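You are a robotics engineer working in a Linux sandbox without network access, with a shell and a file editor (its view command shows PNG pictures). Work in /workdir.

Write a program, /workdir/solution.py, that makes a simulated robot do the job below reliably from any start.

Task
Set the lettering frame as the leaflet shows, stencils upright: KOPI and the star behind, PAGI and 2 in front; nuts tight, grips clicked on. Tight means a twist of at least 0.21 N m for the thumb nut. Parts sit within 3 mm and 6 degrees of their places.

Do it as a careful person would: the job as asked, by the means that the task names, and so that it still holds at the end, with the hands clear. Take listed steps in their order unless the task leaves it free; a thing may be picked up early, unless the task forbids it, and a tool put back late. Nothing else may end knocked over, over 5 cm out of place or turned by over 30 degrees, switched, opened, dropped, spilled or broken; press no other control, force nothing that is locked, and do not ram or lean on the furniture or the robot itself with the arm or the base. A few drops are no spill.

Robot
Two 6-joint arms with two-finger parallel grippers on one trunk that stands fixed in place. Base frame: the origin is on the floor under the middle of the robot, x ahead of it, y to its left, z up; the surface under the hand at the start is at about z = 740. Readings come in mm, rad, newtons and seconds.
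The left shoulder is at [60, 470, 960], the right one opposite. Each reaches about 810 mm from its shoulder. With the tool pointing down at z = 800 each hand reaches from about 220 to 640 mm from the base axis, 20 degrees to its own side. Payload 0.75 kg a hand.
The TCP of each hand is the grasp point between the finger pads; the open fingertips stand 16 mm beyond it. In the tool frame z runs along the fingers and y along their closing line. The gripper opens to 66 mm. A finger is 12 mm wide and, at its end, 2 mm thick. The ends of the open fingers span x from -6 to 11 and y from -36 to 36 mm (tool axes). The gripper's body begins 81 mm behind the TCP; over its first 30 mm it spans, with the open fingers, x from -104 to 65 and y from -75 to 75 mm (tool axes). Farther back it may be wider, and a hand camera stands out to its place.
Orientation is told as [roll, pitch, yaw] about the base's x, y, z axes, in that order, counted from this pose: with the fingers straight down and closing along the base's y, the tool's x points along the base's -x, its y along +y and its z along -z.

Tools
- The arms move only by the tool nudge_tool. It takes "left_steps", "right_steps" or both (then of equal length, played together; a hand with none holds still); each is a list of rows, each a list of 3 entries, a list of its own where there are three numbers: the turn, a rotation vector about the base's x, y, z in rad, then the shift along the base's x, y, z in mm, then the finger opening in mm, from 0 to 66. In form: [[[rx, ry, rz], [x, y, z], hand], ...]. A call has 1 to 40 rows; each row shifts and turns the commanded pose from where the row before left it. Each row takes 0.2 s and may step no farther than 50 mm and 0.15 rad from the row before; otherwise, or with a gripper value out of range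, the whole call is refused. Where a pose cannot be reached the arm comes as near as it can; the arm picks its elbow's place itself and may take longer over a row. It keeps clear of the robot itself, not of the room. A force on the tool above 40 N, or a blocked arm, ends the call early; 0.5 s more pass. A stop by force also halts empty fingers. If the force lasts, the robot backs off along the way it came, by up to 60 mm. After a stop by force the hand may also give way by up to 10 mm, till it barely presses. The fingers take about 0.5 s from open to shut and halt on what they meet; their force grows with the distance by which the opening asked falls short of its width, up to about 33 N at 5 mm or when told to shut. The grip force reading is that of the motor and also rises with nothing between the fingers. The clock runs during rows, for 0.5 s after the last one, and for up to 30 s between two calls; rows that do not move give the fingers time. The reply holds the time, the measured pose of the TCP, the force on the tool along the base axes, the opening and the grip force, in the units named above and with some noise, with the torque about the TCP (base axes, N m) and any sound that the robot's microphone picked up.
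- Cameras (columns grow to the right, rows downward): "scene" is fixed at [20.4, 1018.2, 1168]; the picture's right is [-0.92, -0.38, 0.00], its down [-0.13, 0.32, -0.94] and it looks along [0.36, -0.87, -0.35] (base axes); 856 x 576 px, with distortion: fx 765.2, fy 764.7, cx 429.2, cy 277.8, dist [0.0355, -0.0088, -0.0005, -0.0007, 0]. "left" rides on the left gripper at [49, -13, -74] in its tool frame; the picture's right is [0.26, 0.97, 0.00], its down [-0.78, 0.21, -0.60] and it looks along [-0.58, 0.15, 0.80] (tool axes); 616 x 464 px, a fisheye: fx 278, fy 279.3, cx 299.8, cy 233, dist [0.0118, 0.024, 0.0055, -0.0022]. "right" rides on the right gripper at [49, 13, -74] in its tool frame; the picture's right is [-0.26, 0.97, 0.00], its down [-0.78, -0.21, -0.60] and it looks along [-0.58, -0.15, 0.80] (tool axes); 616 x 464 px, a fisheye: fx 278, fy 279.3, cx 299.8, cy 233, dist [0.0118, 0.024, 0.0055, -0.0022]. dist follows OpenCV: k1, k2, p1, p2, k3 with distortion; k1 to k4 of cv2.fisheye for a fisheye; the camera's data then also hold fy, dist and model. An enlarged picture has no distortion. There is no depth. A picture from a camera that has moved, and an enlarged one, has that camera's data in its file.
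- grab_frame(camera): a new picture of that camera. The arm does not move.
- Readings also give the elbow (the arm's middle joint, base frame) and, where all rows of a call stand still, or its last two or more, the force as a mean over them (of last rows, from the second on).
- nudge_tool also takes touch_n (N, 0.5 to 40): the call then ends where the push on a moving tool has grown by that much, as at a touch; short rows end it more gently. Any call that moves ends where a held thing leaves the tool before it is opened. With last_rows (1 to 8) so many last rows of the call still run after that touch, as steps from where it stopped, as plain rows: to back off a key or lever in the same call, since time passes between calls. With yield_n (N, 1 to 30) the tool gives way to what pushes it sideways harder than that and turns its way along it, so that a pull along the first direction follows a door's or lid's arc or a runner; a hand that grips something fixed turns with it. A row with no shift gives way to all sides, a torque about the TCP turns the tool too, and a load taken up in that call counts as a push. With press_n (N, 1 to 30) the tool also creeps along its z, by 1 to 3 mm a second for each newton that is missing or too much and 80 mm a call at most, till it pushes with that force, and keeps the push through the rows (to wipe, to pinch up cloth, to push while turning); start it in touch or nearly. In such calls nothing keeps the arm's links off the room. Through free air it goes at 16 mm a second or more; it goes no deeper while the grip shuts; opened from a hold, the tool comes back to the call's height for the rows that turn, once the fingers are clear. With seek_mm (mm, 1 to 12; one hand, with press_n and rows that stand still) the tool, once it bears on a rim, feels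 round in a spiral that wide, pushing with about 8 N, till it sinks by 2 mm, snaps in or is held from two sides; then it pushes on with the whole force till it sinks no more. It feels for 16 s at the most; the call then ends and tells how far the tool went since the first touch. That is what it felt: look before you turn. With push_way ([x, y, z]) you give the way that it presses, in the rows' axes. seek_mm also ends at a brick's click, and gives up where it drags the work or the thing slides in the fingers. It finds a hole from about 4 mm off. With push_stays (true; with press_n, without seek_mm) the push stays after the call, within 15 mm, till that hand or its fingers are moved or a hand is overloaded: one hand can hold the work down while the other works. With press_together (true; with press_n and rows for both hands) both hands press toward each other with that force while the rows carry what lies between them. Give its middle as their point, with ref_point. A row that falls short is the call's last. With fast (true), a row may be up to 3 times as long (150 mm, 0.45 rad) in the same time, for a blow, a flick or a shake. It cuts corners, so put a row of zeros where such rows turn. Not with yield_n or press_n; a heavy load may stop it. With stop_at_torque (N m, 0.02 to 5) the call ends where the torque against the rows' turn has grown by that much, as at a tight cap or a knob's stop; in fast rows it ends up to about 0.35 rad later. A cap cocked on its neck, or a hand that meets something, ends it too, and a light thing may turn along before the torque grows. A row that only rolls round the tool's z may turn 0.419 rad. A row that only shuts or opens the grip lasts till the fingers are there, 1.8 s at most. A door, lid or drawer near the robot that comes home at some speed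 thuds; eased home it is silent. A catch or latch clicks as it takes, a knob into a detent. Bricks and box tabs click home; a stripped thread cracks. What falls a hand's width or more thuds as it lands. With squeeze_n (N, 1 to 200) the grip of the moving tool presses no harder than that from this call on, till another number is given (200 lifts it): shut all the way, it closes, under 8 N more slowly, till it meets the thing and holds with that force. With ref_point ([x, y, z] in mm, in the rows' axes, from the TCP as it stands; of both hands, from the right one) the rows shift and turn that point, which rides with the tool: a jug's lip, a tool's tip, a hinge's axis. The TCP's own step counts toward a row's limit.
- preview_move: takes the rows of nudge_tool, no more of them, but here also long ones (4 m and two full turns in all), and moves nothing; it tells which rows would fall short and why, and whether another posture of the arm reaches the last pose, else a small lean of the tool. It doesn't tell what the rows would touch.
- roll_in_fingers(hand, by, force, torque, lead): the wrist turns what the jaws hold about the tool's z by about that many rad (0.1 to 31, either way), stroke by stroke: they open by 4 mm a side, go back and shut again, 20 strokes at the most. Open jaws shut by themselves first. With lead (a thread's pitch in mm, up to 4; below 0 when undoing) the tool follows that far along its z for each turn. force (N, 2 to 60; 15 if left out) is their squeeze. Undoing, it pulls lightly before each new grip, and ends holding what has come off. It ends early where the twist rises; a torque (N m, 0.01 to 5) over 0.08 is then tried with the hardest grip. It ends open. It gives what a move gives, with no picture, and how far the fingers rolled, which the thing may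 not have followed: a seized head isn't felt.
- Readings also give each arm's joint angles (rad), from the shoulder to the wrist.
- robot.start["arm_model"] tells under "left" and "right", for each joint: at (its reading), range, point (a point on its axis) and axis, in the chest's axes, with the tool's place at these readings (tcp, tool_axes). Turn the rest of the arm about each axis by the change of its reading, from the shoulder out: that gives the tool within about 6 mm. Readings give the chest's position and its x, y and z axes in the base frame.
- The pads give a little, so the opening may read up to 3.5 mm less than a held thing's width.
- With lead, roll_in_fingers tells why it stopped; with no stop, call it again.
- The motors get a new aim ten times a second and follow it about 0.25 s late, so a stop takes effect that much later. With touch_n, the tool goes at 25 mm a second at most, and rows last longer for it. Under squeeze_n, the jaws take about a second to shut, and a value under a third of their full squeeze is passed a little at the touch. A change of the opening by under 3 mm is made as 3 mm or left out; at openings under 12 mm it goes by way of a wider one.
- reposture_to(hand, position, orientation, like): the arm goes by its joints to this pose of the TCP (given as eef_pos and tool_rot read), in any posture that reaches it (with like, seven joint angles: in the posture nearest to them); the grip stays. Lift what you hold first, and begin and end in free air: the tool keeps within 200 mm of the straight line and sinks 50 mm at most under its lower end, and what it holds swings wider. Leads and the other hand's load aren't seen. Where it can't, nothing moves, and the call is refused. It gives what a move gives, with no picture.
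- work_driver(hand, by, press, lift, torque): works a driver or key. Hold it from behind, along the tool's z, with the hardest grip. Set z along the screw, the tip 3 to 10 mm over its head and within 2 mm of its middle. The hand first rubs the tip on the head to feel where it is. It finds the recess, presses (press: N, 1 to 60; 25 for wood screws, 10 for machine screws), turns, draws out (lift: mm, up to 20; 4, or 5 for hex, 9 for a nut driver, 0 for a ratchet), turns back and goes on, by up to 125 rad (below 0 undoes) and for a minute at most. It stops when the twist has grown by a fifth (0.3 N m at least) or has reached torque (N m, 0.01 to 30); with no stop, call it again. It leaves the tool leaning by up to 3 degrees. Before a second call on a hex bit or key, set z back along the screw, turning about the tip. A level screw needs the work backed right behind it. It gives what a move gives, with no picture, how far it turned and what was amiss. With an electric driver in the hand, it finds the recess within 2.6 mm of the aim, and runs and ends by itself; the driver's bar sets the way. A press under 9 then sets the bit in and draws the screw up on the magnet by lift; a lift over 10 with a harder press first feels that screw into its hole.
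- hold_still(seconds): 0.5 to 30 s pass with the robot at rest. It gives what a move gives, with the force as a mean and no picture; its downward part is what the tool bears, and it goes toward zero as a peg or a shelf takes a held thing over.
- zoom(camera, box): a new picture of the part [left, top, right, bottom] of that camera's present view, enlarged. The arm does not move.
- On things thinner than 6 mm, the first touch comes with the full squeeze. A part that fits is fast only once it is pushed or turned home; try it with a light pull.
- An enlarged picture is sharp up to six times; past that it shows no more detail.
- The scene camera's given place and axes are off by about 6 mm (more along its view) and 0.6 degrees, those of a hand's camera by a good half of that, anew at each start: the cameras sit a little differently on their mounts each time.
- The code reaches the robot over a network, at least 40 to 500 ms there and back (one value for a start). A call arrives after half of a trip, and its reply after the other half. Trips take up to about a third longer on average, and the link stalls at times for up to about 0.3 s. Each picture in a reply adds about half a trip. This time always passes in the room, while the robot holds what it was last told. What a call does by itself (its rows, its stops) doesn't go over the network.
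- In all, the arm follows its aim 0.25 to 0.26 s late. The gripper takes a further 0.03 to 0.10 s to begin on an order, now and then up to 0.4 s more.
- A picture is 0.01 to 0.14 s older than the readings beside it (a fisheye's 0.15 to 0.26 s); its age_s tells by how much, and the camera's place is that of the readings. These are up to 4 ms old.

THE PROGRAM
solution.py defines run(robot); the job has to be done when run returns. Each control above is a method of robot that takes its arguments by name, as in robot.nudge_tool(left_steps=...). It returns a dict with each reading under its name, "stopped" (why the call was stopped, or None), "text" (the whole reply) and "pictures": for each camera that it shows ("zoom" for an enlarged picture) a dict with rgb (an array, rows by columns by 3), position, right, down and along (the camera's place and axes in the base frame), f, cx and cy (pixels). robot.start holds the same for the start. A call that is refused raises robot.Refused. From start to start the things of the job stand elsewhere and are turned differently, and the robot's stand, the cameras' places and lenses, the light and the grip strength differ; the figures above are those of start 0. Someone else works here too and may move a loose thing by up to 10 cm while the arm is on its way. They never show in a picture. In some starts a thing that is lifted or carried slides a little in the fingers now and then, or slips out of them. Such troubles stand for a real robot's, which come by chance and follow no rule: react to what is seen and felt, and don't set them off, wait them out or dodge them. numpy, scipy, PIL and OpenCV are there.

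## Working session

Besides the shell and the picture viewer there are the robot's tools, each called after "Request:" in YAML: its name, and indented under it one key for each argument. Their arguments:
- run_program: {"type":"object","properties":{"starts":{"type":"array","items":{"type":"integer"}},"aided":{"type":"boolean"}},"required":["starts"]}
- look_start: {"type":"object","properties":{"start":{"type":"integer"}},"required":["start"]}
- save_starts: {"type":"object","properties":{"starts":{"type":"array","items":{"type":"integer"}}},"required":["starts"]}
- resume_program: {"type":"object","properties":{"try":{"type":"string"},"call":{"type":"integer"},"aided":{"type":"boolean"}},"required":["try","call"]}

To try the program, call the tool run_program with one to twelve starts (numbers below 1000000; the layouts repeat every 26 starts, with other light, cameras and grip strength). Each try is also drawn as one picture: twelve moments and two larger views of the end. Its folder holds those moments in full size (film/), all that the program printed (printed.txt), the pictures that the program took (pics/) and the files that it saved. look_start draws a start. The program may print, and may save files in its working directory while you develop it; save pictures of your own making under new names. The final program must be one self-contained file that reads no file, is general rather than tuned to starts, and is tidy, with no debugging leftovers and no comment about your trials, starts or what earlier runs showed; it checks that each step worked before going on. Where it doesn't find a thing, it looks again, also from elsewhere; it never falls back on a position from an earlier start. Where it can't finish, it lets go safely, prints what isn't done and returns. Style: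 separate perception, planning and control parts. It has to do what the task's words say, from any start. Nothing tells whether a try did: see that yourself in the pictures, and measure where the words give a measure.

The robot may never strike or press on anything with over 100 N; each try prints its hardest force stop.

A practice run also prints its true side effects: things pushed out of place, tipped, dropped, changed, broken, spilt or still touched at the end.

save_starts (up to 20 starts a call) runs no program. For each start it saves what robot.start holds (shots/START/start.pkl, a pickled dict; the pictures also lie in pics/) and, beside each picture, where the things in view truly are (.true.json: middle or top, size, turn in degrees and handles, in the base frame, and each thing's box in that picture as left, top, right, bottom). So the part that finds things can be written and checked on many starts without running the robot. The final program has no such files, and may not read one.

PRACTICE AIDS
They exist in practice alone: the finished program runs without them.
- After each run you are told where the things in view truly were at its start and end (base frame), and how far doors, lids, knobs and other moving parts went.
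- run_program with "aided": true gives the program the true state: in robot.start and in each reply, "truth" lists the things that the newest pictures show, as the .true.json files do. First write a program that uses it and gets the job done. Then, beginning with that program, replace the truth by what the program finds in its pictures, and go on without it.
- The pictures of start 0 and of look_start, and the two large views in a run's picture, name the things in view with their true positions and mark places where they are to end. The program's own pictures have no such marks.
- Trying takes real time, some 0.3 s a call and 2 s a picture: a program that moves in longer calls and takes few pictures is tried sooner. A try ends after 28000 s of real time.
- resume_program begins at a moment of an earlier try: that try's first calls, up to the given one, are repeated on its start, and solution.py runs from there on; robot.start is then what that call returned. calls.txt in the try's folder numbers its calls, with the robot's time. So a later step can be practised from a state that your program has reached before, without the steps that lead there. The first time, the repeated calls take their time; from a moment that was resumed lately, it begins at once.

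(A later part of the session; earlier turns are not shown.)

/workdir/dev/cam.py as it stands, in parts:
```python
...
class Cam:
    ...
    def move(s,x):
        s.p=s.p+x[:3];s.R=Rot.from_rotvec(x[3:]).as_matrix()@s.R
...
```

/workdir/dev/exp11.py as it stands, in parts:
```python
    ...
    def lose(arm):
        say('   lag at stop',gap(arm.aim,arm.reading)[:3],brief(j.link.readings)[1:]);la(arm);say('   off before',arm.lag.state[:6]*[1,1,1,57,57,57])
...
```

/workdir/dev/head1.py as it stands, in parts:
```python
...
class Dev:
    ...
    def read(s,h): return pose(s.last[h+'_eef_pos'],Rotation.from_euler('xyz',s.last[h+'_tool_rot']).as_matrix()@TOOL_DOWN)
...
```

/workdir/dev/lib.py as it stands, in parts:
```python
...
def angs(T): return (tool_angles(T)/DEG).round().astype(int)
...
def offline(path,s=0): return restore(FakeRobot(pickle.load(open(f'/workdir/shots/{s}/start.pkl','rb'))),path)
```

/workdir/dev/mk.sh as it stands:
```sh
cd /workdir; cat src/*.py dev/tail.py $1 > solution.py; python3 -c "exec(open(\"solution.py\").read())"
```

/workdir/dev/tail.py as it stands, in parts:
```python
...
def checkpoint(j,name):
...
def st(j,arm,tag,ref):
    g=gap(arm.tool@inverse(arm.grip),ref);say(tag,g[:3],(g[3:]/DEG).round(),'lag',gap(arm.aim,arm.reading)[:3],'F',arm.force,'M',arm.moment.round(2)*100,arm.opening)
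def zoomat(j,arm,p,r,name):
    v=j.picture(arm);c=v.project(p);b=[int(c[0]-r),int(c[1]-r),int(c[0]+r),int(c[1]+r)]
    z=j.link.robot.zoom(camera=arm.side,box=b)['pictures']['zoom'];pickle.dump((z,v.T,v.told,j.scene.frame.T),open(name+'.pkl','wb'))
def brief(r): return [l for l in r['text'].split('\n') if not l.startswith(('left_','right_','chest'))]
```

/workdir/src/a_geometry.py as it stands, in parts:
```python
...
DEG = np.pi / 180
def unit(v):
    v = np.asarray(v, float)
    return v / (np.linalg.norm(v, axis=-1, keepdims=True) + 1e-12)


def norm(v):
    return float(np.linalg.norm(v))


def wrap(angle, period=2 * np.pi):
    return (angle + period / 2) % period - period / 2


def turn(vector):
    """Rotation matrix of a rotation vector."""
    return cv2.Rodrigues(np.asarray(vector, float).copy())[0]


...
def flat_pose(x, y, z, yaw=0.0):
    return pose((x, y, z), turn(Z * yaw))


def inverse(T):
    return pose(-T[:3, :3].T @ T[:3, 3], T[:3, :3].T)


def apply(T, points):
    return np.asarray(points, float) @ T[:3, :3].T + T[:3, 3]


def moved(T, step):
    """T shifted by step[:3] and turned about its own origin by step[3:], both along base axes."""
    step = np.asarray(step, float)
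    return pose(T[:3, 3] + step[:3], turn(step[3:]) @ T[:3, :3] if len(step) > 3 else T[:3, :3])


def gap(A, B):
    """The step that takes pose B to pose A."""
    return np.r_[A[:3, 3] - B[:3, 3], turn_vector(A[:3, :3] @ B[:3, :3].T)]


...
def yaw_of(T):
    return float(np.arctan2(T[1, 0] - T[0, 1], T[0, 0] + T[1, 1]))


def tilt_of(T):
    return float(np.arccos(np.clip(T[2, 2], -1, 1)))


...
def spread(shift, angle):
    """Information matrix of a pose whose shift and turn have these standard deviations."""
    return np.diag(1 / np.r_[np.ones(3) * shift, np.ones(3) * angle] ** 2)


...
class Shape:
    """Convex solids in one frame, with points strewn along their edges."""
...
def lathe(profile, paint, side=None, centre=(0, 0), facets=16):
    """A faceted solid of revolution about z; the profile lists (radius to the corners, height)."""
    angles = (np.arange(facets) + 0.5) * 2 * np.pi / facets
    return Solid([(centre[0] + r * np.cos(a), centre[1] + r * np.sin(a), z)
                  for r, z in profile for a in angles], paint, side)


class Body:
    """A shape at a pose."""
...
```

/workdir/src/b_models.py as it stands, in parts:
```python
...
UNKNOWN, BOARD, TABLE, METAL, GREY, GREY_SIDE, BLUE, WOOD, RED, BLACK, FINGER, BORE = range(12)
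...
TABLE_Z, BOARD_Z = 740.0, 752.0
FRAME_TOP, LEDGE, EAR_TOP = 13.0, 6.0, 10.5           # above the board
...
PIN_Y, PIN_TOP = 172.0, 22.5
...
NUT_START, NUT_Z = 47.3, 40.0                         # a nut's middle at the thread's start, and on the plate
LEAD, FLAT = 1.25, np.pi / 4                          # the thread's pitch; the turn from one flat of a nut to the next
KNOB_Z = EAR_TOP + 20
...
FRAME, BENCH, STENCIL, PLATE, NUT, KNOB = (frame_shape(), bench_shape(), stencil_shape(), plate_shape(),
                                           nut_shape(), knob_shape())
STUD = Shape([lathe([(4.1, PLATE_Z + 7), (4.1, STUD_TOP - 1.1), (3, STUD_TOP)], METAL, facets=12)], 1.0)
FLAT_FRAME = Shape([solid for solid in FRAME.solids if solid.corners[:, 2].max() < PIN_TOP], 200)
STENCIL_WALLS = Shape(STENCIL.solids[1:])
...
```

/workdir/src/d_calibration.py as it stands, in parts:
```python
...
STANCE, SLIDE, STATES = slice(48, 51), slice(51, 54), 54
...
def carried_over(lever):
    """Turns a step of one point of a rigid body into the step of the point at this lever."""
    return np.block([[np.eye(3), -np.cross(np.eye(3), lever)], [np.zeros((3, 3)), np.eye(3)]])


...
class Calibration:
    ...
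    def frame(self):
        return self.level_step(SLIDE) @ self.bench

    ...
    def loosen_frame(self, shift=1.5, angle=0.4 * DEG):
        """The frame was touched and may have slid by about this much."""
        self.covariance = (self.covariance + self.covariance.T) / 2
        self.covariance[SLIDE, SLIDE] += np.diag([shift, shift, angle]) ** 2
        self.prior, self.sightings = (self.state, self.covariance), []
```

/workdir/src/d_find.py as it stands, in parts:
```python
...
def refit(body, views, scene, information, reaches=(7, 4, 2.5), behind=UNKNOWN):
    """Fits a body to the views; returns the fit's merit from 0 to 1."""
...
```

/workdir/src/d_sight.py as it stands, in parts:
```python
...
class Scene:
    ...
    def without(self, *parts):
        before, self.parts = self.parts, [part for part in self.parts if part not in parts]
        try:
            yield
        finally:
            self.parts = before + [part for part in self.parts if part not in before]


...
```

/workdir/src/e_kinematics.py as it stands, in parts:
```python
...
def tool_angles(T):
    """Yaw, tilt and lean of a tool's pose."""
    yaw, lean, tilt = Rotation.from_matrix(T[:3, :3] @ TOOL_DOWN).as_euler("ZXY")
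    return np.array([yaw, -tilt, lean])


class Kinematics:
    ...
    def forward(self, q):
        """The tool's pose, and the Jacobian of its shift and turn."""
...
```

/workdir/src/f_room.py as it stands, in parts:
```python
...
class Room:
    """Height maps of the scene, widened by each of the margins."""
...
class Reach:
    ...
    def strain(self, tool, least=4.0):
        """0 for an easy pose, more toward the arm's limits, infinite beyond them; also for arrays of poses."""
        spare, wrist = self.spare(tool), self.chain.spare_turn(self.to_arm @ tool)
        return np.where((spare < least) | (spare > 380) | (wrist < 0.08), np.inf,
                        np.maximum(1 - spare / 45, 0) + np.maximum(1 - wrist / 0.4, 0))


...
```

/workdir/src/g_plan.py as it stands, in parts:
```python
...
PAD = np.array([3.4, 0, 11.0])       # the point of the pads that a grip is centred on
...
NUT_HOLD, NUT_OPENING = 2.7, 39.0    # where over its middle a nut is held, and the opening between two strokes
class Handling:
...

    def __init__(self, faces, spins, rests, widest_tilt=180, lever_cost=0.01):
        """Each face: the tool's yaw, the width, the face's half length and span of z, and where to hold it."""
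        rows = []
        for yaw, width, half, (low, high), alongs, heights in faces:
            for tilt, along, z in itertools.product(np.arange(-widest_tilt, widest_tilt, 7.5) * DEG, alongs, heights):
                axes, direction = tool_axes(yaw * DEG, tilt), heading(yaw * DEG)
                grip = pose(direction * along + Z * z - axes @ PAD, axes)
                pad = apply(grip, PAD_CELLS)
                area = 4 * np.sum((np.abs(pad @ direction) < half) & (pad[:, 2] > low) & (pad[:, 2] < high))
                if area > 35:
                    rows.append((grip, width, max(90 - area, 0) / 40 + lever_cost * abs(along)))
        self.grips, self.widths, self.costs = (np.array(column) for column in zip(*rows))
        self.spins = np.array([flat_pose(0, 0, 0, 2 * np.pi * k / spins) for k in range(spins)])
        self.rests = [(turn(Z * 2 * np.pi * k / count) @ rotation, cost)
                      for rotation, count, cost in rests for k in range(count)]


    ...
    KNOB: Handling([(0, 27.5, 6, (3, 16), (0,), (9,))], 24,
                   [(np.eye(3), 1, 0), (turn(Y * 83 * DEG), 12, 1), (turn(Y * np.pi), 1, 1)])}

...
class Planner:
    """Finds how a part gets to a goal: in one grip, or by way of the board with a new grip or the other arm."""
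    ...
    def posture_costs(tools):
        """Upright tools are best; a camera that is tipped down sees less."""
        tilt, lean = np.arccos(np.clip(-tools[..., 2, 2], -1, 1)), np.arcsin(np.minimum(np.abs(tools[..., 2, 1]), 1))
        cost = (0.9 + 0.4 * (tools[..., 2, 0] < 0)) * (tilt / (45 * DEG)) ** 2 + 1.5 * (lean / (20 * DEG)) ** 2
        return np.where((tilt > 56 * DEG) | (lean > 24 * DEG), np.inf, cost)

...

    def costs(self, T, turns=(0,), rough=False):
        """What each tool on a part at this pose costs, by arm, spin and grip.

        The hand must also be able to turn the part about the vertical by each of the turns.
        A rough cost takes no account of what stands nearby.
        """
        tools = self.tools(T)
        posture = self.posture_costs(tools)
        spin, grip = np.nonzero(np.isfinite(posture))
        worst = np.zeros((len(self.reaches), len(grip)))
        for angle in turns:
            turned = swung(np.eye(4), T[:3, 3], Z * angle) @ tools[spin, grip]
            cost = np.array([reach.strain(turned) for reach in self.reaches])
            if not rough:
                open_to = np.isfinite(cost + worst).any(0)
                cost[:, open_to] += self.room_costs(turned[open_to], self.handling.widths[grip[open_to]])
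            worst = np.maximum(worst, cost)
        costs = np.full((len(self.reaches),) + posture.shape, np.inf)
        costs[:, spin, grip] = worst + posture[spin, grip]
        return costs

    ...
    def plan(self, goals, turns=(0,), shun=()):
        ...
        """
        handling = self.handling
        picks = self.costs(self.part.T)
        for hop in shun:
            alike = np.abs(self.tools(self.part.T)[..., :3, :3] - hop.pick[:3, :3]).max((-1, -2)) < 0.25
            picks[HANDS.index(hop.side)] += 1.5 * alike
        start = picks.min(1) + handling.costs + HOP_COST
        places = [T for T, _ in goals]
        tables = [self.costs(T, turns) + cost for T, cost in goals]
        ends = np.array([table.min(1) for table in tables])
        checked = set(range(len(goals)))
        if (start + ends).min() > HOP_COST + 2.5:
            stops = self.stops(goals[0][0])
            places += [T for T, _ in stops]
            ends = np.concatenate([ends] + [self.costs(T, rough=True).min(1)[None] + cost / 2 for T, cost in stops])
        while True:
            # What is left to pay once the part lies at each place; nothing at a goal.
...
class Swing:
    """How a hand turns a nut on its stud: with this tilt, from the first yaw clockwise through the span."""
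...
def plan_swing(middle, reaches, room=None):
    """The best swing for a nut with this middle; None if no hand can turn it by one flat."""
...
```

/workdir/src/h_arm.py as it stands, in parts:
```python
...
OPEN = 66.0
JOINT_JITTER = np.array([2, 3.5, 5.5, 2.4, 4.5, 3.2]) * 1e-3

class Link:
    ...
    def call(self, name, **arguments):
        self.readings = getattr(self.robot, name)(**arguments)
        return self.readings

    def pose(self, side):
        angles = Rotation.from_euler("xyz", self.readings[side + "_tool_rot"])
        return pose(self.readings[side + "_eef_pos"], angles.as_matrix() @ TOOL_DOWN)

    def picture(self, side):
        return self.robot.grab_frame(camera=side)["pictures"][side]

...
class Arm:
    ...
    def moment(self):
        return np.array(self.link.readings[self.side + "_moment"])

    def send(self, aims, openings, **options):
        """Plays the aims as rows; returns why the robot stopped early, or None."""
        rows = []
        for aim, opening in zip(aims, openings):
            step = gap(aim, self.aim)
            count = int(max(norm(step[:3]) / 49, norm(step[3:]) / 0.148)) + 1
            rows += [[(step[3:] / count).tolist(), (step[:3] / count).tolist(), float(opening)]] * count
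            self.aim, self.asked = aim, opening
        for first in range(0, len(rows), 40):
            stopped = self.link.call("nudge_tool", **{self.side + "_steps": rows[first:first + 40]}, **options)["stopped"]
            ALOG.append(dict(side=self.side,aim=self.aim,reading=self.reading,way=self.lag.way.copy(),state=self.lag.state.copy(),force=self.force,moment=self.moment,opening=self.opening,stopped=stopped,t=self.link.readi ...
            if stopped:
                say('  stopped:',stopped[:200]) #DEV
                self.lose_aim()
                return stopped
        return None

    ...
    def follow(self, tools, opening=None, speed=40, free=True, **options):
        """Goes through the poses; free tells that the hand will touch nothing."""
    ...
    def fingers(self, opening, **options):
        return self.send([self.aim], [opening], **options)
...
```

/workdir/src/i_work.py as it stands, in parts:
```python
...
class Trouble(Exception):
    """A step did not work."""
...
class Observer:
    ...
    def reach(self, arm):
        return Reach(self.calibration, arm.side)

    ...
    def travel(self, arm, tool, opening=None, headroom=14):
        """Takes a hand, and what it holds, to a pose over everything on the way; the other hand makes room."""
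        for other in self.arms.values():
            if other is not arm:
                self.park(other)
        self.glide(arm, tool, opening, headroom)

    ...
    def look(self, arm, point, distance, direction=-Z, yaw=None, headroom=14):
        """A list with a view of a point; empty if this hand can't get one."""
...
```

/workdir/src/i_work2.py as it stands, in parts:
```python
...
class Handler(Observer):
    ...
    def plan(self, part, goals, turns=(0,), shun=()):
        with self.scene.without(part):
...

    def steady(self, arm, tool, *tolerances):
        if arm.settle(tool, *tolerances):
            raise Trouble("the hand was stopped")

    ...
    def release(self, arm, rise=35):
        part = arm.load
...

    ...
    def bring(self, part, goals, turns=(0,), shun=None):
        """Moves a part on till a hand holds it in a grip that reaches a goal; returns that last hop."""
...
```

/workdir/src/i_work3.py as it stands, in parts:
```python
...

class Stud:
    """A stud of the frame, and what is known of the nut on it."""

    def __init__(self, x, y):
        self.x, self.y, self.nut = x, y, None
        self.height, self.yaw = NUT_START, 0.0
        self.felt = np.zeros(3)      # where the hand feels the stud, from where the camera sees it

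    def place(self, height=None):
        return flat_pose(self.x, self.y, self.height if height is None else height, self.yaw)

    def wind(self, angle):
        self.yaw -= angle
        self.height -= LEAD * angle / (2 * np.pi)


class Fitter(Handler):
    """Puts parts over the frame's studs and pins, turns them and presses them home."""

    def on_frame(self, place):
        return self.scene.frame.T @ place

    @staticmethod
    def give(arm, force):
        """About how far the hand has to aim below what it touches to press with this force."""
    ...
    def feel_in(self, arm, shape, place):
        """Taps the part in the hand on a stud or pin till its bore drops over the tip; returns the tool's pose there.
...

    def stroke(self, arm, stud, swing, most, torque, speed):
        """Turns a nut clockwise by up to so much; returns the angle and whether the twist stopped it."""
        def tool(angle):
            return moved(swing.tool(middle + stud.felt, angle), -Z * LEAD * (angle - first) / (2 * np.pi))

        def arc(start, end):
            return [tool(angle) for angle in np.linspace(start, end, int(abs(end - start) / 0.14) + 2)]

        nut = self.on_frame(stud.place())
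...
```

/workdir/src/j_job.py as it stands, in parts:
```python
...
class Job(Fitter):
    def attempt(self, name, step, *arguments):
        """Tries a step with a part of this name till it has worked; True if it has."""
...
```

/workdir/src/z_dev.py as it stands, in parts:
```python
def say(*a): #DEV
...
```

View /workdir/runs/027_start2/film.png

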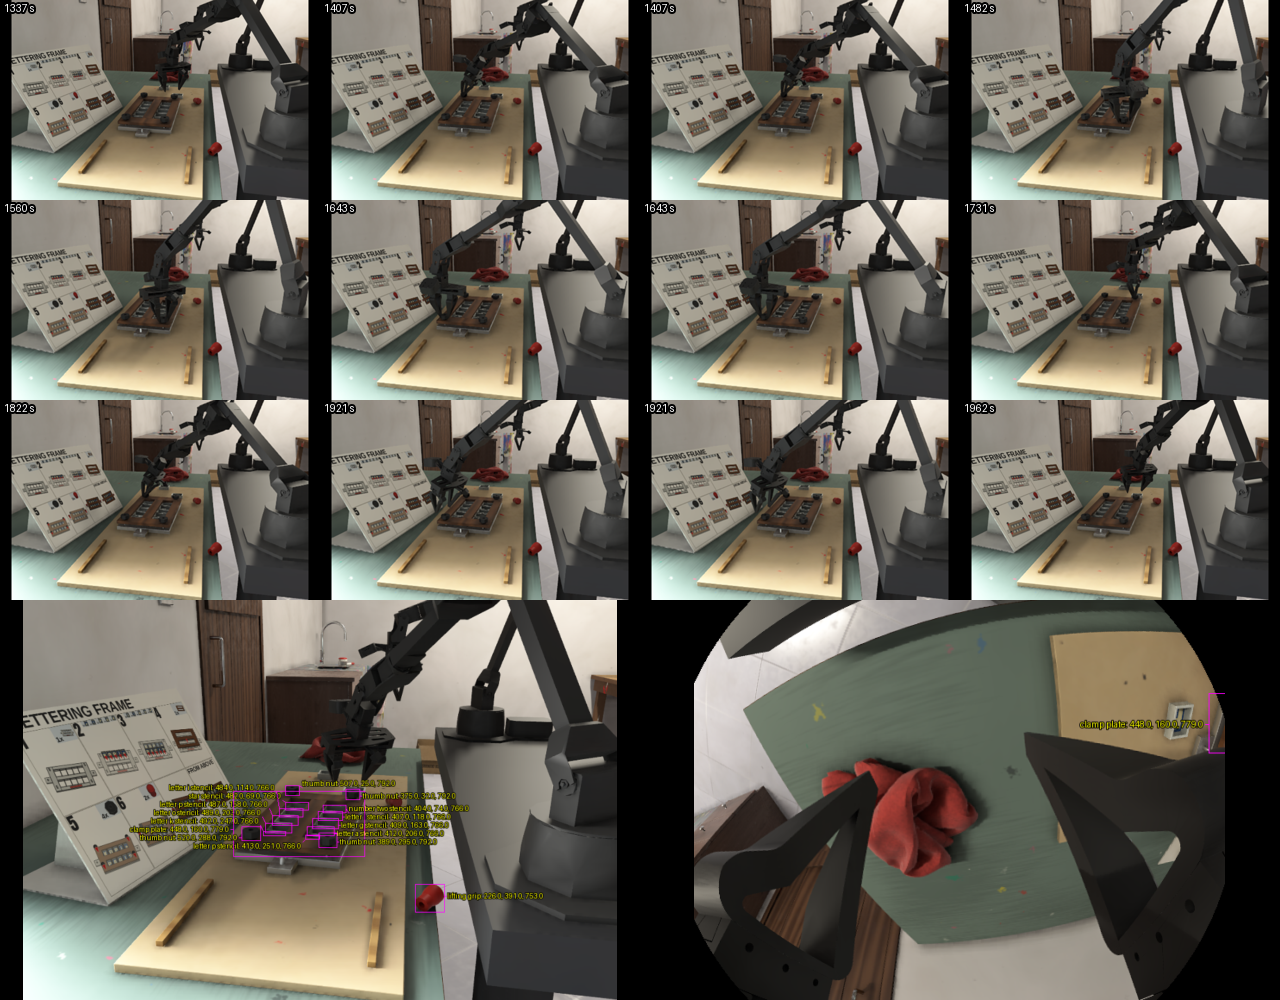

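```bash
cd /workdir && cp -r src /tmp/src_before_tighten && python3 - <<'EOF'
import re
p='src/i_work3.py';s=open(p).read()
a=s.index('class Stud:');b=s.index('class Fitter')
s=s[:a]+'''TIGHT, TWIST = 0.21, 0.32            # N m: the twist that is asked of a nut, and the twist that it is given


class Stud:
    """A stud of the frame, and what is known of the nut on it."""

    def __init__(self, x, y):
        self.x, self.y, self.nut, self.tight = x, y, None, False
        self.height, self.yaw = NUT_START, 0.0
        self.felt = np.zeros(3)      # where the hand feels the stud, from where the camera sees it
        self.free_runs = []          # the fingers' opening and the twist's reading while the nut ran freely

    def place(self, height=None):
        return flat_pose(self.x, self.y, self.height if height is None else height, self.yaw)

    def wind(self, angle):
        self.yaw -= angle
        self.height -= LEAD * angle / (2 * np.pi)


'''+s[b:]
a=s.index('    def stroke(self')
s=s[:a]+'''    def inspect(self, arm, place, distance=120):
        """Views of a place on the frame, which may have slid since it was last seen."""
        for shift, angle, farther in ((2, 0.7, 0), (8, 3, 60), (25, 8, 130)):
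            self.calibration.loosen_frame(shift, angle * DEG)
            point = self.on_frame(place)[:3, 3]
            views = self.look(arm, point, distance + farther, 0.9 * unit((point - arm.chain.shoulder) * (1, 1, 0)) - Z,
                              headroom=14 + shift)
            if views and views[0].placed:
                return views
        raise Trouble("the frame is not where it was")

    def check_nut(self, arm, stud):
        """Looks whether the nut is on its stud and about as far down as its turns tell."""
        for distance in (120, 165):
            views = self.inspect(arm, stud.place(), distance)
            probes = [Body(NUT, self.on_frame(stud.place(height) @ flat_pose(0, 0, 0, yaw)))
                      for height in (stud.height, stud.height + 3.5, NUT_START) for yaw in (0, FLAT / 2)]
            with self.scene.without(stud.nut):
                merits = [refit(probe, views, self.scene, spread(2, (2 * DEG, 2 * DEG, 8 * DEG))) for probe in probes]
            miss = gap(probes[np.argmax(merits)].T, self.on_frame(stud.place()))
            say('  nut seen',np.array(merits)*100,miss*[1,1,1,57,57,57],'view',len(VLOG)-1,'slide',self.calibration.state[SLIDE]*[1,1,57]) #DEV
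            if max(merits) > 0.5 and norm(miss[:2]) < 5:
                if miss[2] > 3.5:
                    stud.height = min(stud.height + miss[2], NUT_START)
                    self.scene.fitted[stud.nut] = stud.place()
                return
        self.lose(stud.nut)
        stud.nut = None
        raise Trouble("the nut is not on its stud")

    def swing_for(self, stud):
        with self.scene.without(stud.nut):
            swing = plan_swing(self.on_frame(stud.place(NUT_Z))[:3, 3], [self.reach(arm) for arm in self.arms.values()],
                               Room(self.scene))
        if swing is None:
            raise Trouble("no hand can turn the nut")
        say('swing',swing.side,round(swing.tilt/DEG),round(swing.span/DEG)) #DEV
        return self.arms[swing.side], swing

    def arc(self, stud, swing, start, end, sink=0.0):
        middle = self.on_frame(stud.place())[:3, 3] + stud.felt - sink * Z
        return [swing.tool(middle, angle) for angle in np.linspace(start, end, int(abs(end - start) / 0.14) + 2)]

    def grasp_nut(self, arm, stud, swing):
        """Shuts the fingers on a nut's flats near the start of the swing; returns how far into the swing that is."""
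        nut = self.on_frame(stud.place())
        first = wrap(swing.first - yaw_of(nut) - FLAT / 2 + 0.1, FLAT) + FLAT / 2 - 0.1
        if norm(apply(arm.tool, PAD) - nut[:3, 3]) > 12:
            self.travel(arm, self.arc(stud, swing, first, first, -20)[0], NUT_OPENING)
            self.picture(arm)
        else:
            last = wrap(swing.first - tool_angles(arm.tool)[0] - np.pi / 2) + np.pi / 2
            self.move(arm, self.arc(stud, swing, last, first))
        self.steady(arm, self.arc(stud, swing, first, first)[0], 1.2, 1.5, 1.5 * DEG)
        arm.fingers(0)
        if not 24 < arm.opening < 32:
            raise Trouble("the fingers did not close on the nut")
        return first

    def turn_nut(self, arm, stud, swing, start, end, **options):
        """Turns the hand with the nut, bearing down so that the frame stays; returns the angle and why it stopped."""
        before = tool_angles(arm.tool)[0]
        stopped = arm.follow(self.arc(stud, swing, start, end, self.give(arm, 5.5)), free=False, **options)
        if arm.opening < 20:
            raise Trouble("the nut has left the fingers")
        return wrap(before - tool_angles(arm.tool)[0] - np.pi / 2) + np.pi / 2, stopped

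    def book(self, arm, stud, angle):
        """Notes the turn of a nut that lies flat in the fingers, and has gone about this far."""
        stud.wind(angle + wrap(yaw_of(self.on_frame(stud.place())) - tool_angles(arm.tool)[0] - angle, FLAT))
        self.scene.fitted[stud.nut] = stud.place()

    def run_down(self, stud, height):
        """Turns a nut down to this height, or till it bears."""
        arm, swing = self.swing_for(stud)
        stopped = None
        while stud.height > height + 0.05 and not stopped:
            first = self.grasp_nut(arm, stud, swing)
            before, centre = arm.tool, self.on_frame(stud.place())[:3, 3] + stud.felt
            last = min(swing.span, first + (stud.height - height) / LEAD * 2 * np.pi)
            angle, stopped = self.turn_nut(arm, stud, swing, first, last, speed=30, stop_at_torque=0.3)
            self.book(arm, stud, angle)
            if not stopped:
                stud.free_runs.append((arm.opening, arm.moment[2]))
                stud.felt[:2] = np.clip(stud.felt[:2] + axis_shift(before, arm.tool, centre), -4, 4)
            say('  stroke %3.0f %3.0f w%.1f h%.2f'%(first/DEG,angle/DEG,arm.opening,stud.height),'miss',gap(arm.tool,self.arc(stud,swing,last,last)[0])[:3],'felt',stud.felt[:2],'F',arm.force,'Mz %.2f'%arm.moment[2],'t',self.link.readings['time']) #DEV
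            arm.fingers(NUT_OPENING)
        self.move(arm, [moved(arm.tool, 25 * Z)])
        self.check_nut(arm, stud)

    def bear_on(self, arm, stud, swing):
        """One stroke in small steps, till the twist is there or the hold gives; returns the twist and if it gave."""
        width, idle = np.median(stud.free_runs or [(27, 0.08)], axis=0)
        angle, step, most, square = self.grasp_nut(arm, stud, swing), 4 * DEG, 0.0, False
        spot, gave = apply(arm.tool, PAD), False
        while angle < swing.span and most < TWIST and not gave:
            turned, stopped = self.turn_nut(arm, stud, swing, angle, angle + step, speed=15)
            angle += step
            twist = arm.moment[2] - np.clip(idle, 0.04, 0.15)
            if twist > TIGHT:
                twist = arm.resting_twist() - np.clip(idle, 0.04, 0.15)
            most = max(most, twist)
            if arm.opening < width + 0.6:
                self.book(arm, stud, turned * square)
                square = True
            gave = bool(stopped) or square and arm.opening > width + 0.8 or norm((apply(arm.tool, PAD) - spot)[:2]) > 7
            step = 14 * DEG if twist < 0.12 and arm.opening < width + 0.3 else 4 * DEG
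            say('   %3.0f h%.2f tw %.2f w%.1f'%(angle/DEG,stud.height,twist,arm.opening),apply(arm.tool,PAD)-spot,'gave'*int(gave)) #DEV
        arm.fingers(NUT_OPENING)
        return most, gave

    def tighten(self, stud):
        """Gives a nut its twist; returns how far it went."""
        arm, swing = self.swing_for(stud)
        top, best, slips = stud.height, 0.0, 0
        while best < TWIST and slips < 4 and stud.height > top - 1.5:
            twist, gave = self.bear_on(arm, stud, swing)
            best, slips = max(best, twist), slips + (gave or twist > TIGHT)
            if gave and best < TWIST:
                self.move(arm, [moved(arm.tool, 25 * Z)])
                self.inspect(arm, stud.place())
        angle, stud.tight = (top - stud.height) / LEAD * 2 * np.pi, best > TIGHT + 0.03
        say('  TIGHTENED %.2f by %.0f slips %d'%(best,angle/DEG,slips),'t',self.link.readings['time']) #DEV
        if arm.tool[2, 3] < BOARD_Z + stud.height + 25:
            self.move(arm, [moved(arm.tool, 25 * Z)])
            self.check_nut(arm, stud)
        return angle
'''
open(p,'w').write(s)

p='src/g_plan.py';s=open(p).read()
s+='''

def axis_shift(before, after, centre):
    """How far a nut's axis lies from this centre, by the tool's poses before and after a stroke.

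    The axis is the one point that the stroke has left in its place; it also lies midway between the pads.
    """
    step, across = after @ inverse(before), before[:2, 1]
    slopes = np.r_[(np.eye(3) - step[:3, :3])[:2, :2], [across], 1.2 * np.eye(2)]
    misses = np.r_[(apply(step, centre) - centre)[:2], across @ (before[:3, 3] - centre)[:2], 0, 0]
    return np.linalg.lstsq(slopes, misses, rcond=None)[0]
'''
open(p,'w').write(s)

p='src/h_arm.py';s=open(p).read()
s=s.replace('''    def send(self, aims''','''    def resting_twist(self):
        """The torque about the vertical once the arm has come to rest."""
        return np.mean([self.link.call("hold_still", seconds=0.5)[self.side + "_moment"][2] for _ in range(2)])

    def send(self, aims''')
open(p,'w').write(s)

p='src/i_work2.py';s=open(p).read()
s=s.replace('''    def steady(self''','''    def move(self, arm, tools, **options):
        if arm.follow(tools, **options):
            raise Trouble("the hand was stopped")

    def steady(self''')
open(p,'w').write(s)

p='src/b_models.py';s=open(p).read()
s=s.replace('''FLAT_FRAME =''','''PIN = Shape([lathe([(4.1, EAR_TOP + 1), (4.1, PIN_TOP - 3), (2, PIN_TOP)], METAL, facets=12)], 1.0)
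FLAT_FRAME =''')
open(p,'w').write(s)
EOF
cat > dev/exp13.py <<'EOF'
RESUME='/workdir/runs/024_start2/four.ckpt'
def main(j):
    for s in j.studs: s.free_runs=[];s.tight=False
    for s in j.studs: j.run_down(s,40.2)
    # tilted swings on purpose
    sf=Fitter.swing_for
    def tilted(self,stud):
        t={(66,-132):30,(-66,132):35,(66,132):45,(-66,-132):40}[stud.x,stud.y]
        sw=plan_swing_t(self.on_frame(stud.place(NUT_Z))[:3,3],[self.reach(self.arms['left'])],t)
        say('swing',t,sw.span/DEG);return self.arms['left'],sw
    Fitter.swing_for=tilted
    for p in range(2):
        for s in j.studs: j.tighten(s)
    Fitter.swing_for=sf
    checkpoint(j,'tight')
    for s in j.studs[1:]: j.tighten(s)
def plan_swing_t(middle,reaches,t):
    best,step=None,FLAT/6;reach=reaches[0];tilt=t*DEG
    swing = Swing(reach.side, tilt, 0, 0, 0)
    tools = np.array([swing.tool(middle, k * step) for k in range(48)])
    costs = reach.strain(tools, 6) + Planner.posture_costs(tools)
    az=np.arctan2(*(middle-reach.chain.shoulder)[1::-1]);costs=costs+np.abs(wrap(-np.arange(48)*step-az))
    flats=2 if t==30 else 1
    windows = np.array([np.roll(costs, -k) for k in range(6 * flats + 1)]);total=windows.max(0)
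    return Swing(reach.side, tilt, -total.argmin() * step, flats * FLAT, total.min())
EOF
sh dev/mk.sh dev/exp13.py; sed -n '/^def refit/,/^def /p' src/*.py | head -40
```

```text
def refit(body, views, scene, information, reaches=(7, 4, 2.5), behind=UNKNOWN):
    """Fits a body to the views; returns the fit's merit from 0 to 1."""
    outlines, _ = fit([(view, body) for view in views], [body], [body.T], information, scene.bodies, reaches,
                      limit=250, behind=behind)
    body.outlines = outlines #DEV
    magnification = max(view.focal[0] / norm(view.at - apply(body.T, body.shape.middle)) for view in views)
    return merit_of(outlines, 1.8 if body.shape is PLATE else np.clip(0.47 * magnification, 0.9, 2.5))


def rim_centre(seed, views, cell=1.5):
```

Request:
resume_program:
  try: "024_start2"
  call: 711

```text
start 2: the program ran to its end; ended at 1834 s after 390 calls; force stops 0; side effects: none; picture: runs/028_start2/film.png
truly, at the start (base frame, mm): letter k stencil middle [463.0, -162.0, 760.0], turned -90.0 degrees; letter o stencil middle [297.0, -234.0, 760.0], turned -90.0 degrees; letter p stencil middle [546.0, -90.0, 760.0], turned -90.0 degrees; letter i stencil middle [380.0, -162.0, 760.0], turned -90.0 degrees; star stencil middle [546.0, -234.0, 760.0], turned -90.0 degrees; letter p stencil middle [297.0, -90.0, 760.0], turned -90.0 degrees; letter a stencil middle [380.0, -234.0, 760.0], turned -90.0 degrees; letter g stencil middle [546.0, -162.0, 760.0], turned -90.0 degrees; letter i stencil middle [463.0, -90.0, 760.0], turned -90.0 degrees; number two stencil middle [297.0, -162.0, 760.0], turned -90.0 degrees; clamp plate middle [421.0, 485.0, 765.0], turned 0.0 degrees; thumb nut middle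 [321.0, 196.0, 760.0], turned 5.0 degrees; thumb nut middle [312.0, 319.0, 760.0], turned 1.0 degrees; thumb nut middle [302.0, 99.0, 760.0], turned -73.0 degrees; thumb nut middle [284.0, 41.0, 760.0], turned 135.0 degrees; lifting grip middle [226.0, 391.0, 753.0], turned 166.0 degrees
truly, at the end (base frame, mm): letter k stencil middle [492.0, 245.0, 766.0], turned -90.0 degrees; letter o stencil middle [492.0, 200.0, 766.0], turned -90.0 degrees; letter p stencil middle [491.0, 155.0, 766.0], turned -90.0 degrees; letter i stencil middle [413.0, 112.0, 766.0], turned -90.0 degrees; star stencil middle [491.0, 67.0, 766.0], turned -90.0 degrees; letter p stencil middle [413.0, 245.0, 766.0], turned -90.0 degrees; letter a stencil middle [414.0, 200.0, 766.0], turned -90.0 degrees; letter g stencil middle [414.0, 156.0, 766.0], turned -90.0 degrees; letter i stencil middle [491.0, 112.0, 766.0], turned -90.0 degrees; number two stencil middle [413.0, 68.0, 766.0], turned -90.0 degrees; clamp plate middle [452.0, 156.0, 779.0], turned 90.0 degrees; thumb nut middle [519.0, 288.0, 792.0], turned -91.0 degrees; thumb nut middle [387.0, 288.0, 792.0], turned -23.0 degrees; thumb nut middle [518.0, 24.0, 792.0], turned 117.0 degrees; thumb nut middle [386.0, 24.0, 792.0], turned 107.0 degrees; lifting grip middle [226.0, 391.0, 753.0], turned 166.0 degrees
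```

```bash
cd /workdir && cat runs/028_start2/said.txt | cut -c1-130 | awk '/^   +[0-9]+ h/{printf "%s:%s/%s%s ", $1,$4,substr($5,2),($NF=="gave"?"G":""); next}{print}'
```

```text
swing left 30 90
  stroke  12  79 w26.8 h40.42 miss [ 0.2 -0.3 -0.7] felt [-0.6 -0.3] F [-16.   13.1   7.8] Mz 0.09 t 1345.9
  stroke   1  65 w26.8 h40.20 miss [ 0.7 -0.7  0.7] felt [-0.6 -0.3] F [-10.4   8.8   7. ] Mz 0.09 t 1356.5
  nut seen [83.  60.3 79.6 33.3 11.3 18.5] [-0.7  0.8  0.1 -0.2 -0.2 -0.9] view 1 slide [-0.1 -1.2 -0.7]
swing left 0 180
  stroke  -4 144 w26.8 h40.20 miss [ 1.2 -0.3 -1.3] felt [-0.1 -0.5] F [-1.9  2.   1.8] Mz 0.07 t 1376.8
  nut seen [86.6 51.9 86.8 48.6 86.1 25. ] [-1.9  0.8  2.4 -0.3 -0.3  0.3] view 3 slide [ 1.3 -2.7 -0.6]
swing left 0 180
  stroke   4 144 w26.8 h40.20 miss [-1.3  0.7  0.4] felt [-0.8  1.2] F [-12.6   3.7  10.1] Mz 0.03 t 1395.4
  nut seen [86.8 49.2 86.6 48.9 21.8 15.8] [-0.9  0.9  0.7 -0.3 -0.2  0.9] view 5 slide [ 1.2 -2.3 -0.6]
swing left 5 180
  stroke   4 144 w26.8 h40.20 miss [0.3 0.2 0.2] felt [-0.8 -0.1] F [-5.5  8.3  6.1] Mz 0.04 t 1411.9
  nut seen [83.4 54.9 83.3 55.1 10.1 23. ] [-0.7  0.8  1.  -0.4 -0.5 -0.7] view 7 slide [ 1.3 -3.7 -0.8]
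swing 30 90.0
25:-0.02/26.8 39:-0.07/26.8 53:-0.02/26.8 67:-0.02/26.8 81:0.01/26.8 95:0.04/26.8 8:0.00/27.1 12:0.12/27.1 16:0.11/26.8 30:0.11/26.8 44:0.21/27.3 48:0.20/27.7G 0:0.27/27.3 4:0.31/27.7G 2:0.35/27.5   TIGHTENED 0.35 by 113 slips 3 t 1482.4
  nut seen [86.1 54.2 86.2 54.5 14.  11.1] [-1.   0.8  0.8 -0.2  0.2  0.8] view 13 slide [ 0.8 -4.9 -0.4]
swing 35 45.0
24:0.04/26.8 38:0.13/26.8 42:0.09/26.8 56:0.11/26.8 14:0.15/26.8 18:0.06/26.8 32:0.18/26.8 36:0.13/26.8 40:0.17/26.8 44:0.18/26.8 48:0.14/26.8 6:0.19/26.8 10:0.15/26.8 14:0.18/26.8 18:0.17/26.8 22:0.17/26.8 26:0.11/26.8 40:0.20/26.8 44:0.15/26.8 48:0.11/26.8 7:0.15/26.8 11:0.12/26.8 15:0.07/26.8 29:0.22/27.1 33:0.24/27.1 37:0.28/27.1 41:0.27/27.1 45:0.28/27.3 49:0.24/27.3 5:0.31/27.5 9:0.36/27.9   TIGHTENED 0.36 by 162 slips 2 t 1581.8
  nut seen [82.4 53.2 83.2 59.3 11.  21.8] [-1.8  0.5  2.8 -0.4 -0.3  2.5] view 15 slide [ 2.2 -4.5 -0.4]
swing 45 45.0
32:0.14/26.8 36:0.11/26.8 50:0.14/26.8 9:0.15/26.8 13:0.14/26.8 17:0.18/26.8 21:0.11/26.8 35:0.14/26.8 39:0.12/26.8 43:0.15/26.8 47:0.17/26.8 6:0.16/26.8 10:0.12/26.8 14:0.12/26.8 18:0.11/26.8 32:0.15/26.8 36:0.14/26.8 40:0.09/26.8 54:0.13/26.8 13:0.18/26.8 17:0.19/26.8 21:0.24/26.8 25:0.27/26.8 29:0.28/26.8 33:0.26/27.1 37:0.42/27.3   TIGHTENED 0.42 by 142 slips 1 t 1653.7
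  nut seen [86.5 62.2 86.7 58.7 15.9 26.6] [-1.6  0.7  1.5 -0.4  0.1  3.3] view 17 slide [ 1.6 -4.3 -0.2]
swing 40 45.0
38:0.09/26.8 52:0.11/26.8 11:0.09/26.8 25:0.06/26.8 39:0.09/26.8 53:0.09/26.8 12:0.13/26.8 16:0.11/26.8 30:0.08/26.8 44:0.17/26.8 48:-0.03/26.8 7:0.23/26.8 11:0.23/27.1 15:0.29/27.1 19:0.28/27.1 23:0.35/27.3   TIGHTENED 0.35 by 123 slips 1 t 1716.8
  nut seen [85.  55.9 85.1 58.2 15.9 16.4] [-1.1  0.4  1.9  0.  -0.4  3.9] view 19 slide [ 2.2 -3.5 -0.2]
swing 30 90.0
2:0.38/27.5   TIGHTENED 0.38 by 0 slips 1 t 1731.6
  nut seen [85.5 56.4 85.8 53.1 16.9 11.8] [-1.   1.1  1.  -0.   0.4  1.5] view 21 slide [ 0.8 -5.  -0.3]
swing 35 45.0
5:0.34/27.5   TIGHTENED 0.34 by 0 slips 1 t 1746.0
  nut seen [82.9 51.3 83.4 57.4 36.5 24.8] [-1.9  0.5  2.8 -0.1 -0.2  2.1] view 23 slide [ 2.3 -4.5 -0.1]
swing 45 45.0
39:0.33/27.7   TIGHTENED 0.33 by 0 slips 1 t 1759.6
  nut seen [86.7 64.8 87.  54.  22.  32.2] [-1.6  0.7  1.4 -0.1  0.2  3.3] view 25 slide [ 1.4 -4.1 -0.1]
swing 40 45.0
26:0.29/27.5 30:0.36/28.2   TIGHTENED 0.36 by 0 slips 1 t 1777.1
  nut seen [84.4 57.7 84.8 57.6 21.4 17.1] [-1.2  0.7  2.1  0.2 -0.2  2.5] view 27 slide [ 1.8 -4.4 -0.6]
CHECKPOINT tight t 1780.4
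swing left 0 180
36:0.38/27.1   TIGHTENED 0.38 by 1 slips 1 t 1795.2
  nut seen [82.3 53.  82.5 53.1 49.6 23. ] [-1.8  0.8  2.6 -0.4 -0.4  1.7] view 29 slide [ 0.9 -5.4 -0.7]
swing left 0 180
24:0.39/27.5   TIGHTENED 0.39 by 0 slips 1 t 1813.2
  nut seen [87.7 57.2 87.4 50.8 14.2 28.7] [-1.3  0.6  1.2 -0.2 -0.2  3. ] view 31 slide [ 1.6 -5.1 -0.2]
swing left 5 180
3:0.48/27.1   TIGHTENED 0.48 by 1 slips 1 t 1829.3
  nut seen [85.4 53.4 85.5 50.2 12.9 15.1] [-1.1  1.   1.5 -0.2 -0.4  1.8] view 33 slide [ 0.9 -5.3 -0.3]
```

```bash
cd /workdir && grep -n "1780\.\|1779\.\|1781\." runs/028_start2/calls.txt | cut -c1-120; sed -i 's/np.clip(idle, 0.04, 0.15)/np.clip(idle, 0.04, 0.1)/' src/i_work3.py
python3 - <<'EOF'
exec(open('/workdir/dev/lib.py').read())
j=offline('/workdir/runs/028_start2/tight.ckpt',2)
for p in j.scene.loose: print(p.name,p.at,tilt_of(p.T)/DEG)
for y in (172,-172):
  for k in [p for p in j.scene.loose if p.name=='grip']:
    t=time.time();h=j.plan(k,[(j.on_frame(pose((0,y,KNOB_Z))),0)])
    print(y,k.at,h and (h.side,h.last,angs(h.pick),angs(h.place),h.place[:3,3],round(h.cost,2)),round(time.time()-t,1))
EOF
```

```text
1061:1061 1780.4 s nudge_tool
1062:1062 1780.5 s grab_frame
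7 [ 454.38 -225.03  759.18] 1.129038390820238
R [370.65 -80.52 759.15] 1.1667160032270394
grip [271.95 -10.2  764.81] 82.64769530310816
grip [217.19 401.7  756.04] 77.54424889971837
172 [271.95 -10.2  764.81] ('left', np.True_, array([-62,  30, -15]), array([ 44, -52,   0]), array([453.28, 345.15, 795.5 ]), np.float64(6.87)) 0.4
172 [217.19 401.7  756.04] ('left', np.False_, array([52, -5, 15]), array([60,  1,  0]), array([298.19, 278.13, 777.27]), np.float64(10.17)) 0.4
-172 [271.95 -10.2  764.81] ('left', np.True_, array([118, -30,  15]), array([-91,  52,   0]), array([442.06,   0.27, 800.89]), np.float64(7.25)) 0.3
-172 [217.19 401.7  756.04] ('left', np.False_, array([52, -5, 15]), array([90,  1,  0]), array([300.  , 145.37, 777.27]), np.float64(10.47)) 0.6
```

```bash
cd /workdir && python3 - <<'EOF'
p='src/g_plan.py';s=open(p).read()
s=s.replace('''    def __init__(self, faces, spins, rests, widest_tilt=180, lever_cost=0.01):
        """Each face: the tool's yaw, the width, the face's half length and span of z, and where to hold it."""
        rows = []
''','''    def __init__(self, faces, spins, rests, widest_tilt=180, lever_cost=0.01, care=1):
        """Each face: the tool's yaw, the width, the face's half length and span of z, and where to hold it.

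        Care tells how much more an upright tool counts where the part is fitted.
        """
        rows, self.care = [], care
''')
s=s.replace("(turn(Y * np.pi), 1, 1)])}","(turn(Y * np.pi), 1, 1)], care=6)}")
s=s.replace("def costs(self, T, turns=(0,), rough=False):","def costs(self, T, turns=(0,), rough=False, care=1):")
s=s.replace("worst + posture[spin, grip]","worst + care * posture[spin, grip]")
s=s.replace("tables = [self.costs(T, turns) + cost for","tables = [self.costs(T, turns, care=handling.care) + cost for")
open(p,'w').write(s)
p='src/h_arm.py';s=open(p).read()
s=s.replace('''JOINT_JITTER =''','''JOINT_STIFFNESS = np.array([43, 265, 227, 10, 37, 10]) * 1e3      # N mm / rad
JOINT_JITTER =''')
s=s.replace('''    def resting_twist''','''    def yielding(self, point):
        """The tool's step for each newton that pushes it down at this point."""
        jacobian = self.chain.forward(self.joints)[1]
        return -jacobian @ ((carried_over(point - self.tool[:3, 3]) @ jacobian)[2] / JOINT_STIFFNESS)

    def resting_twist''')
open(p,'w').write(s)
EOF
cat > dev/exp14.py <<'EOF'
RESUME='/workdir/runs/028_start2/tight.ckpt'
def set_grip(j,parts,shun,y):
    seat=pose((0,y,KNOB_Z))
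    knob=min(parts,key=lambda p:norm(p.at-j.on_frame(seat)[:3,3]))
    hop=j.bring(knob,[(j.on_frame(seat),0)],shun=shun)
    arm=j.arms[hop.side];seat=inverse(j.scene.frame.T)@hop.place@inverse(hop.grip);seat[:3,3]=(0,y,KNOB_Z)
    say('place',angs(hop.place))
    if y>0: checkpoint(j,'knob')
    tool=j.feel_in(arm,PIN,seat)
    ref=j.on_frame(seat);st(j,arm,'in',ref)
    zoomat(j,arm,j.on_frame(pose((0,y,20)))[:3,3],70,'in%d'%(y>0))
    give=arm.yielding(ref[:3,3]);say('give',give*[10,10,10,570,570,570])
    for f in (4,8,12,16,20,24,28,32):
        arm.follow([moved(tool,give*f)],speed=8,free=False);st(j,arm,'f%d'%f,ref);say(brief(j.link.readings)[2:])
        if 'click' in j.link.readings['text']: break
    arm.follow([moved(tool,give*(f+4))],speed=8,free=False);st(j,arm,'more',ref);say(brief(j.link.readings)[2:])
    tool=arm.tool
    for f in (0,-3,-6):
        arm.follow([moved(tool,give*f)],speed=12,free=False);st(j,arm,'pull%d'%f,ref);say(brief(j.link.readings)[2:])
    arm.follow([tool],speed=12,free=False)
    j.release(arm);j.scene.fitted[knob]=seat;knob.T=j.on_frame(seat)
    V=j.inspect(arm,seat);j.refit(knob,V,False);say('seen',knob.merit,gap(knob.T,j.on_frame(seat))*[1,1,1,57,57,57],len(VLOG)-1)
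def main(j):
    for y in (172,-172):
        print(j.attempt('grip',lambda parts,shun:set_grip(j,parts,shun,y)))
EOF
sh dev/mk.sh dev/exp14.py
```

```text
(no output)
```

Request:
resume_program:
  try: "028_start2"
  call: 1062

```text
start 2: the program ran to its end; ended at 1946 s after 120 calls; force stops 1, the hardest at 63 N; side effects: none; picture: runs/029_start2/film.png
truly, at the start (base frame, mm): letter k stencil middle [463.0, -162.0, 760.0], turned -90.0 degrees; letter o stencil middle [297.0, -234.0, 760.0], turned -90.0 degrees; letter p stencil middle [546.0, -90.0, 760.0], turned -90.0 degrees; letter i stencil middle [380.0, -162.0, 760.0], turned -90.0 degrees; star stencil middle [546.0, -234.0, 760.0], turned -90.0 degrees; letter p stencil middle [297.0, -90.0, 760.0], turned -90.0 degrees; letter a stencil middle [380.0, -234.0, 760.0], turned -90.0 degrees; letter g stencil middle [546.0, -162.0, 760.0], turned -90.0 degrees; letter i stencil middle [463.0, -90.0, 760.0], turned -90.0 degrees; number two stencil middle [297.0, -162.0, 760.0], turned -90.0 degrees; clamp plate middle [421.0, 485.0, 765.0], turned 0.0 degrees; thumb nut middle [321.0, 196.0, 760.0], turned 5.0 degrees; thumb nut middle [312.0, 319.0, 760.0], turned 1.0 degrees; thumb nut middle [302.0, 99.0, 760.0], turned -73.0 degrees; thumb nut middle [284.0, 41.0, 760.0], turned 135.0 degrees; lifting grip middle [226.0, 391.0, 753.0], turned 166.0 degrees
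truly, at the end (base frame, mm): letter k stencil middle [495.0, 246.0, 766.0], turned -90.0 degrees; letter o stencil middle [494.0, 201.0, 766.0], turned -90.0 degrees; letter p stencil middle [493.0, 156.0, 766.0], turned -90.0 degrees; letter i stencil middle [415.0, 113.0, 766.0], turned -91.0 degrees; star stencil middle [493.0, 68.0, 766.0], turned -91.0 degrees; letter p stencil middle [416.0, 246.0, 766.0], turned -90.0 degrees; letter a stencil middle [416.0, 201.0, 766.0], turned -91.0 degrees; letter g stencil middle [416.0, 158.0, 766.0], turned -91.0 degrees; letter i stencil middle [493.0, 113.0, 766.0], turned -90.0 degrees; number two stencil middle [415.0, 69.0, 766.0], turned -90.0 degrees; clamp plate middle [454.0, 157.0, 779.0], turned 89.0 degrees; thumb nut middle [521.0, 289.0, 792.0], turned -91.0 degrees; thumb nut middle [390.0, 290.0, 792.0], turned -22.0 degrees; thumb nut middle [519.0, 25.0, 792.0], turned 117.0 degrees; thumb nut middle [387.0, 26.0, 792.0], turned 108.0 degrees; lifting grip middle [456.0, 329.0, 782.0], turned 155.0 degrees
True
True
```

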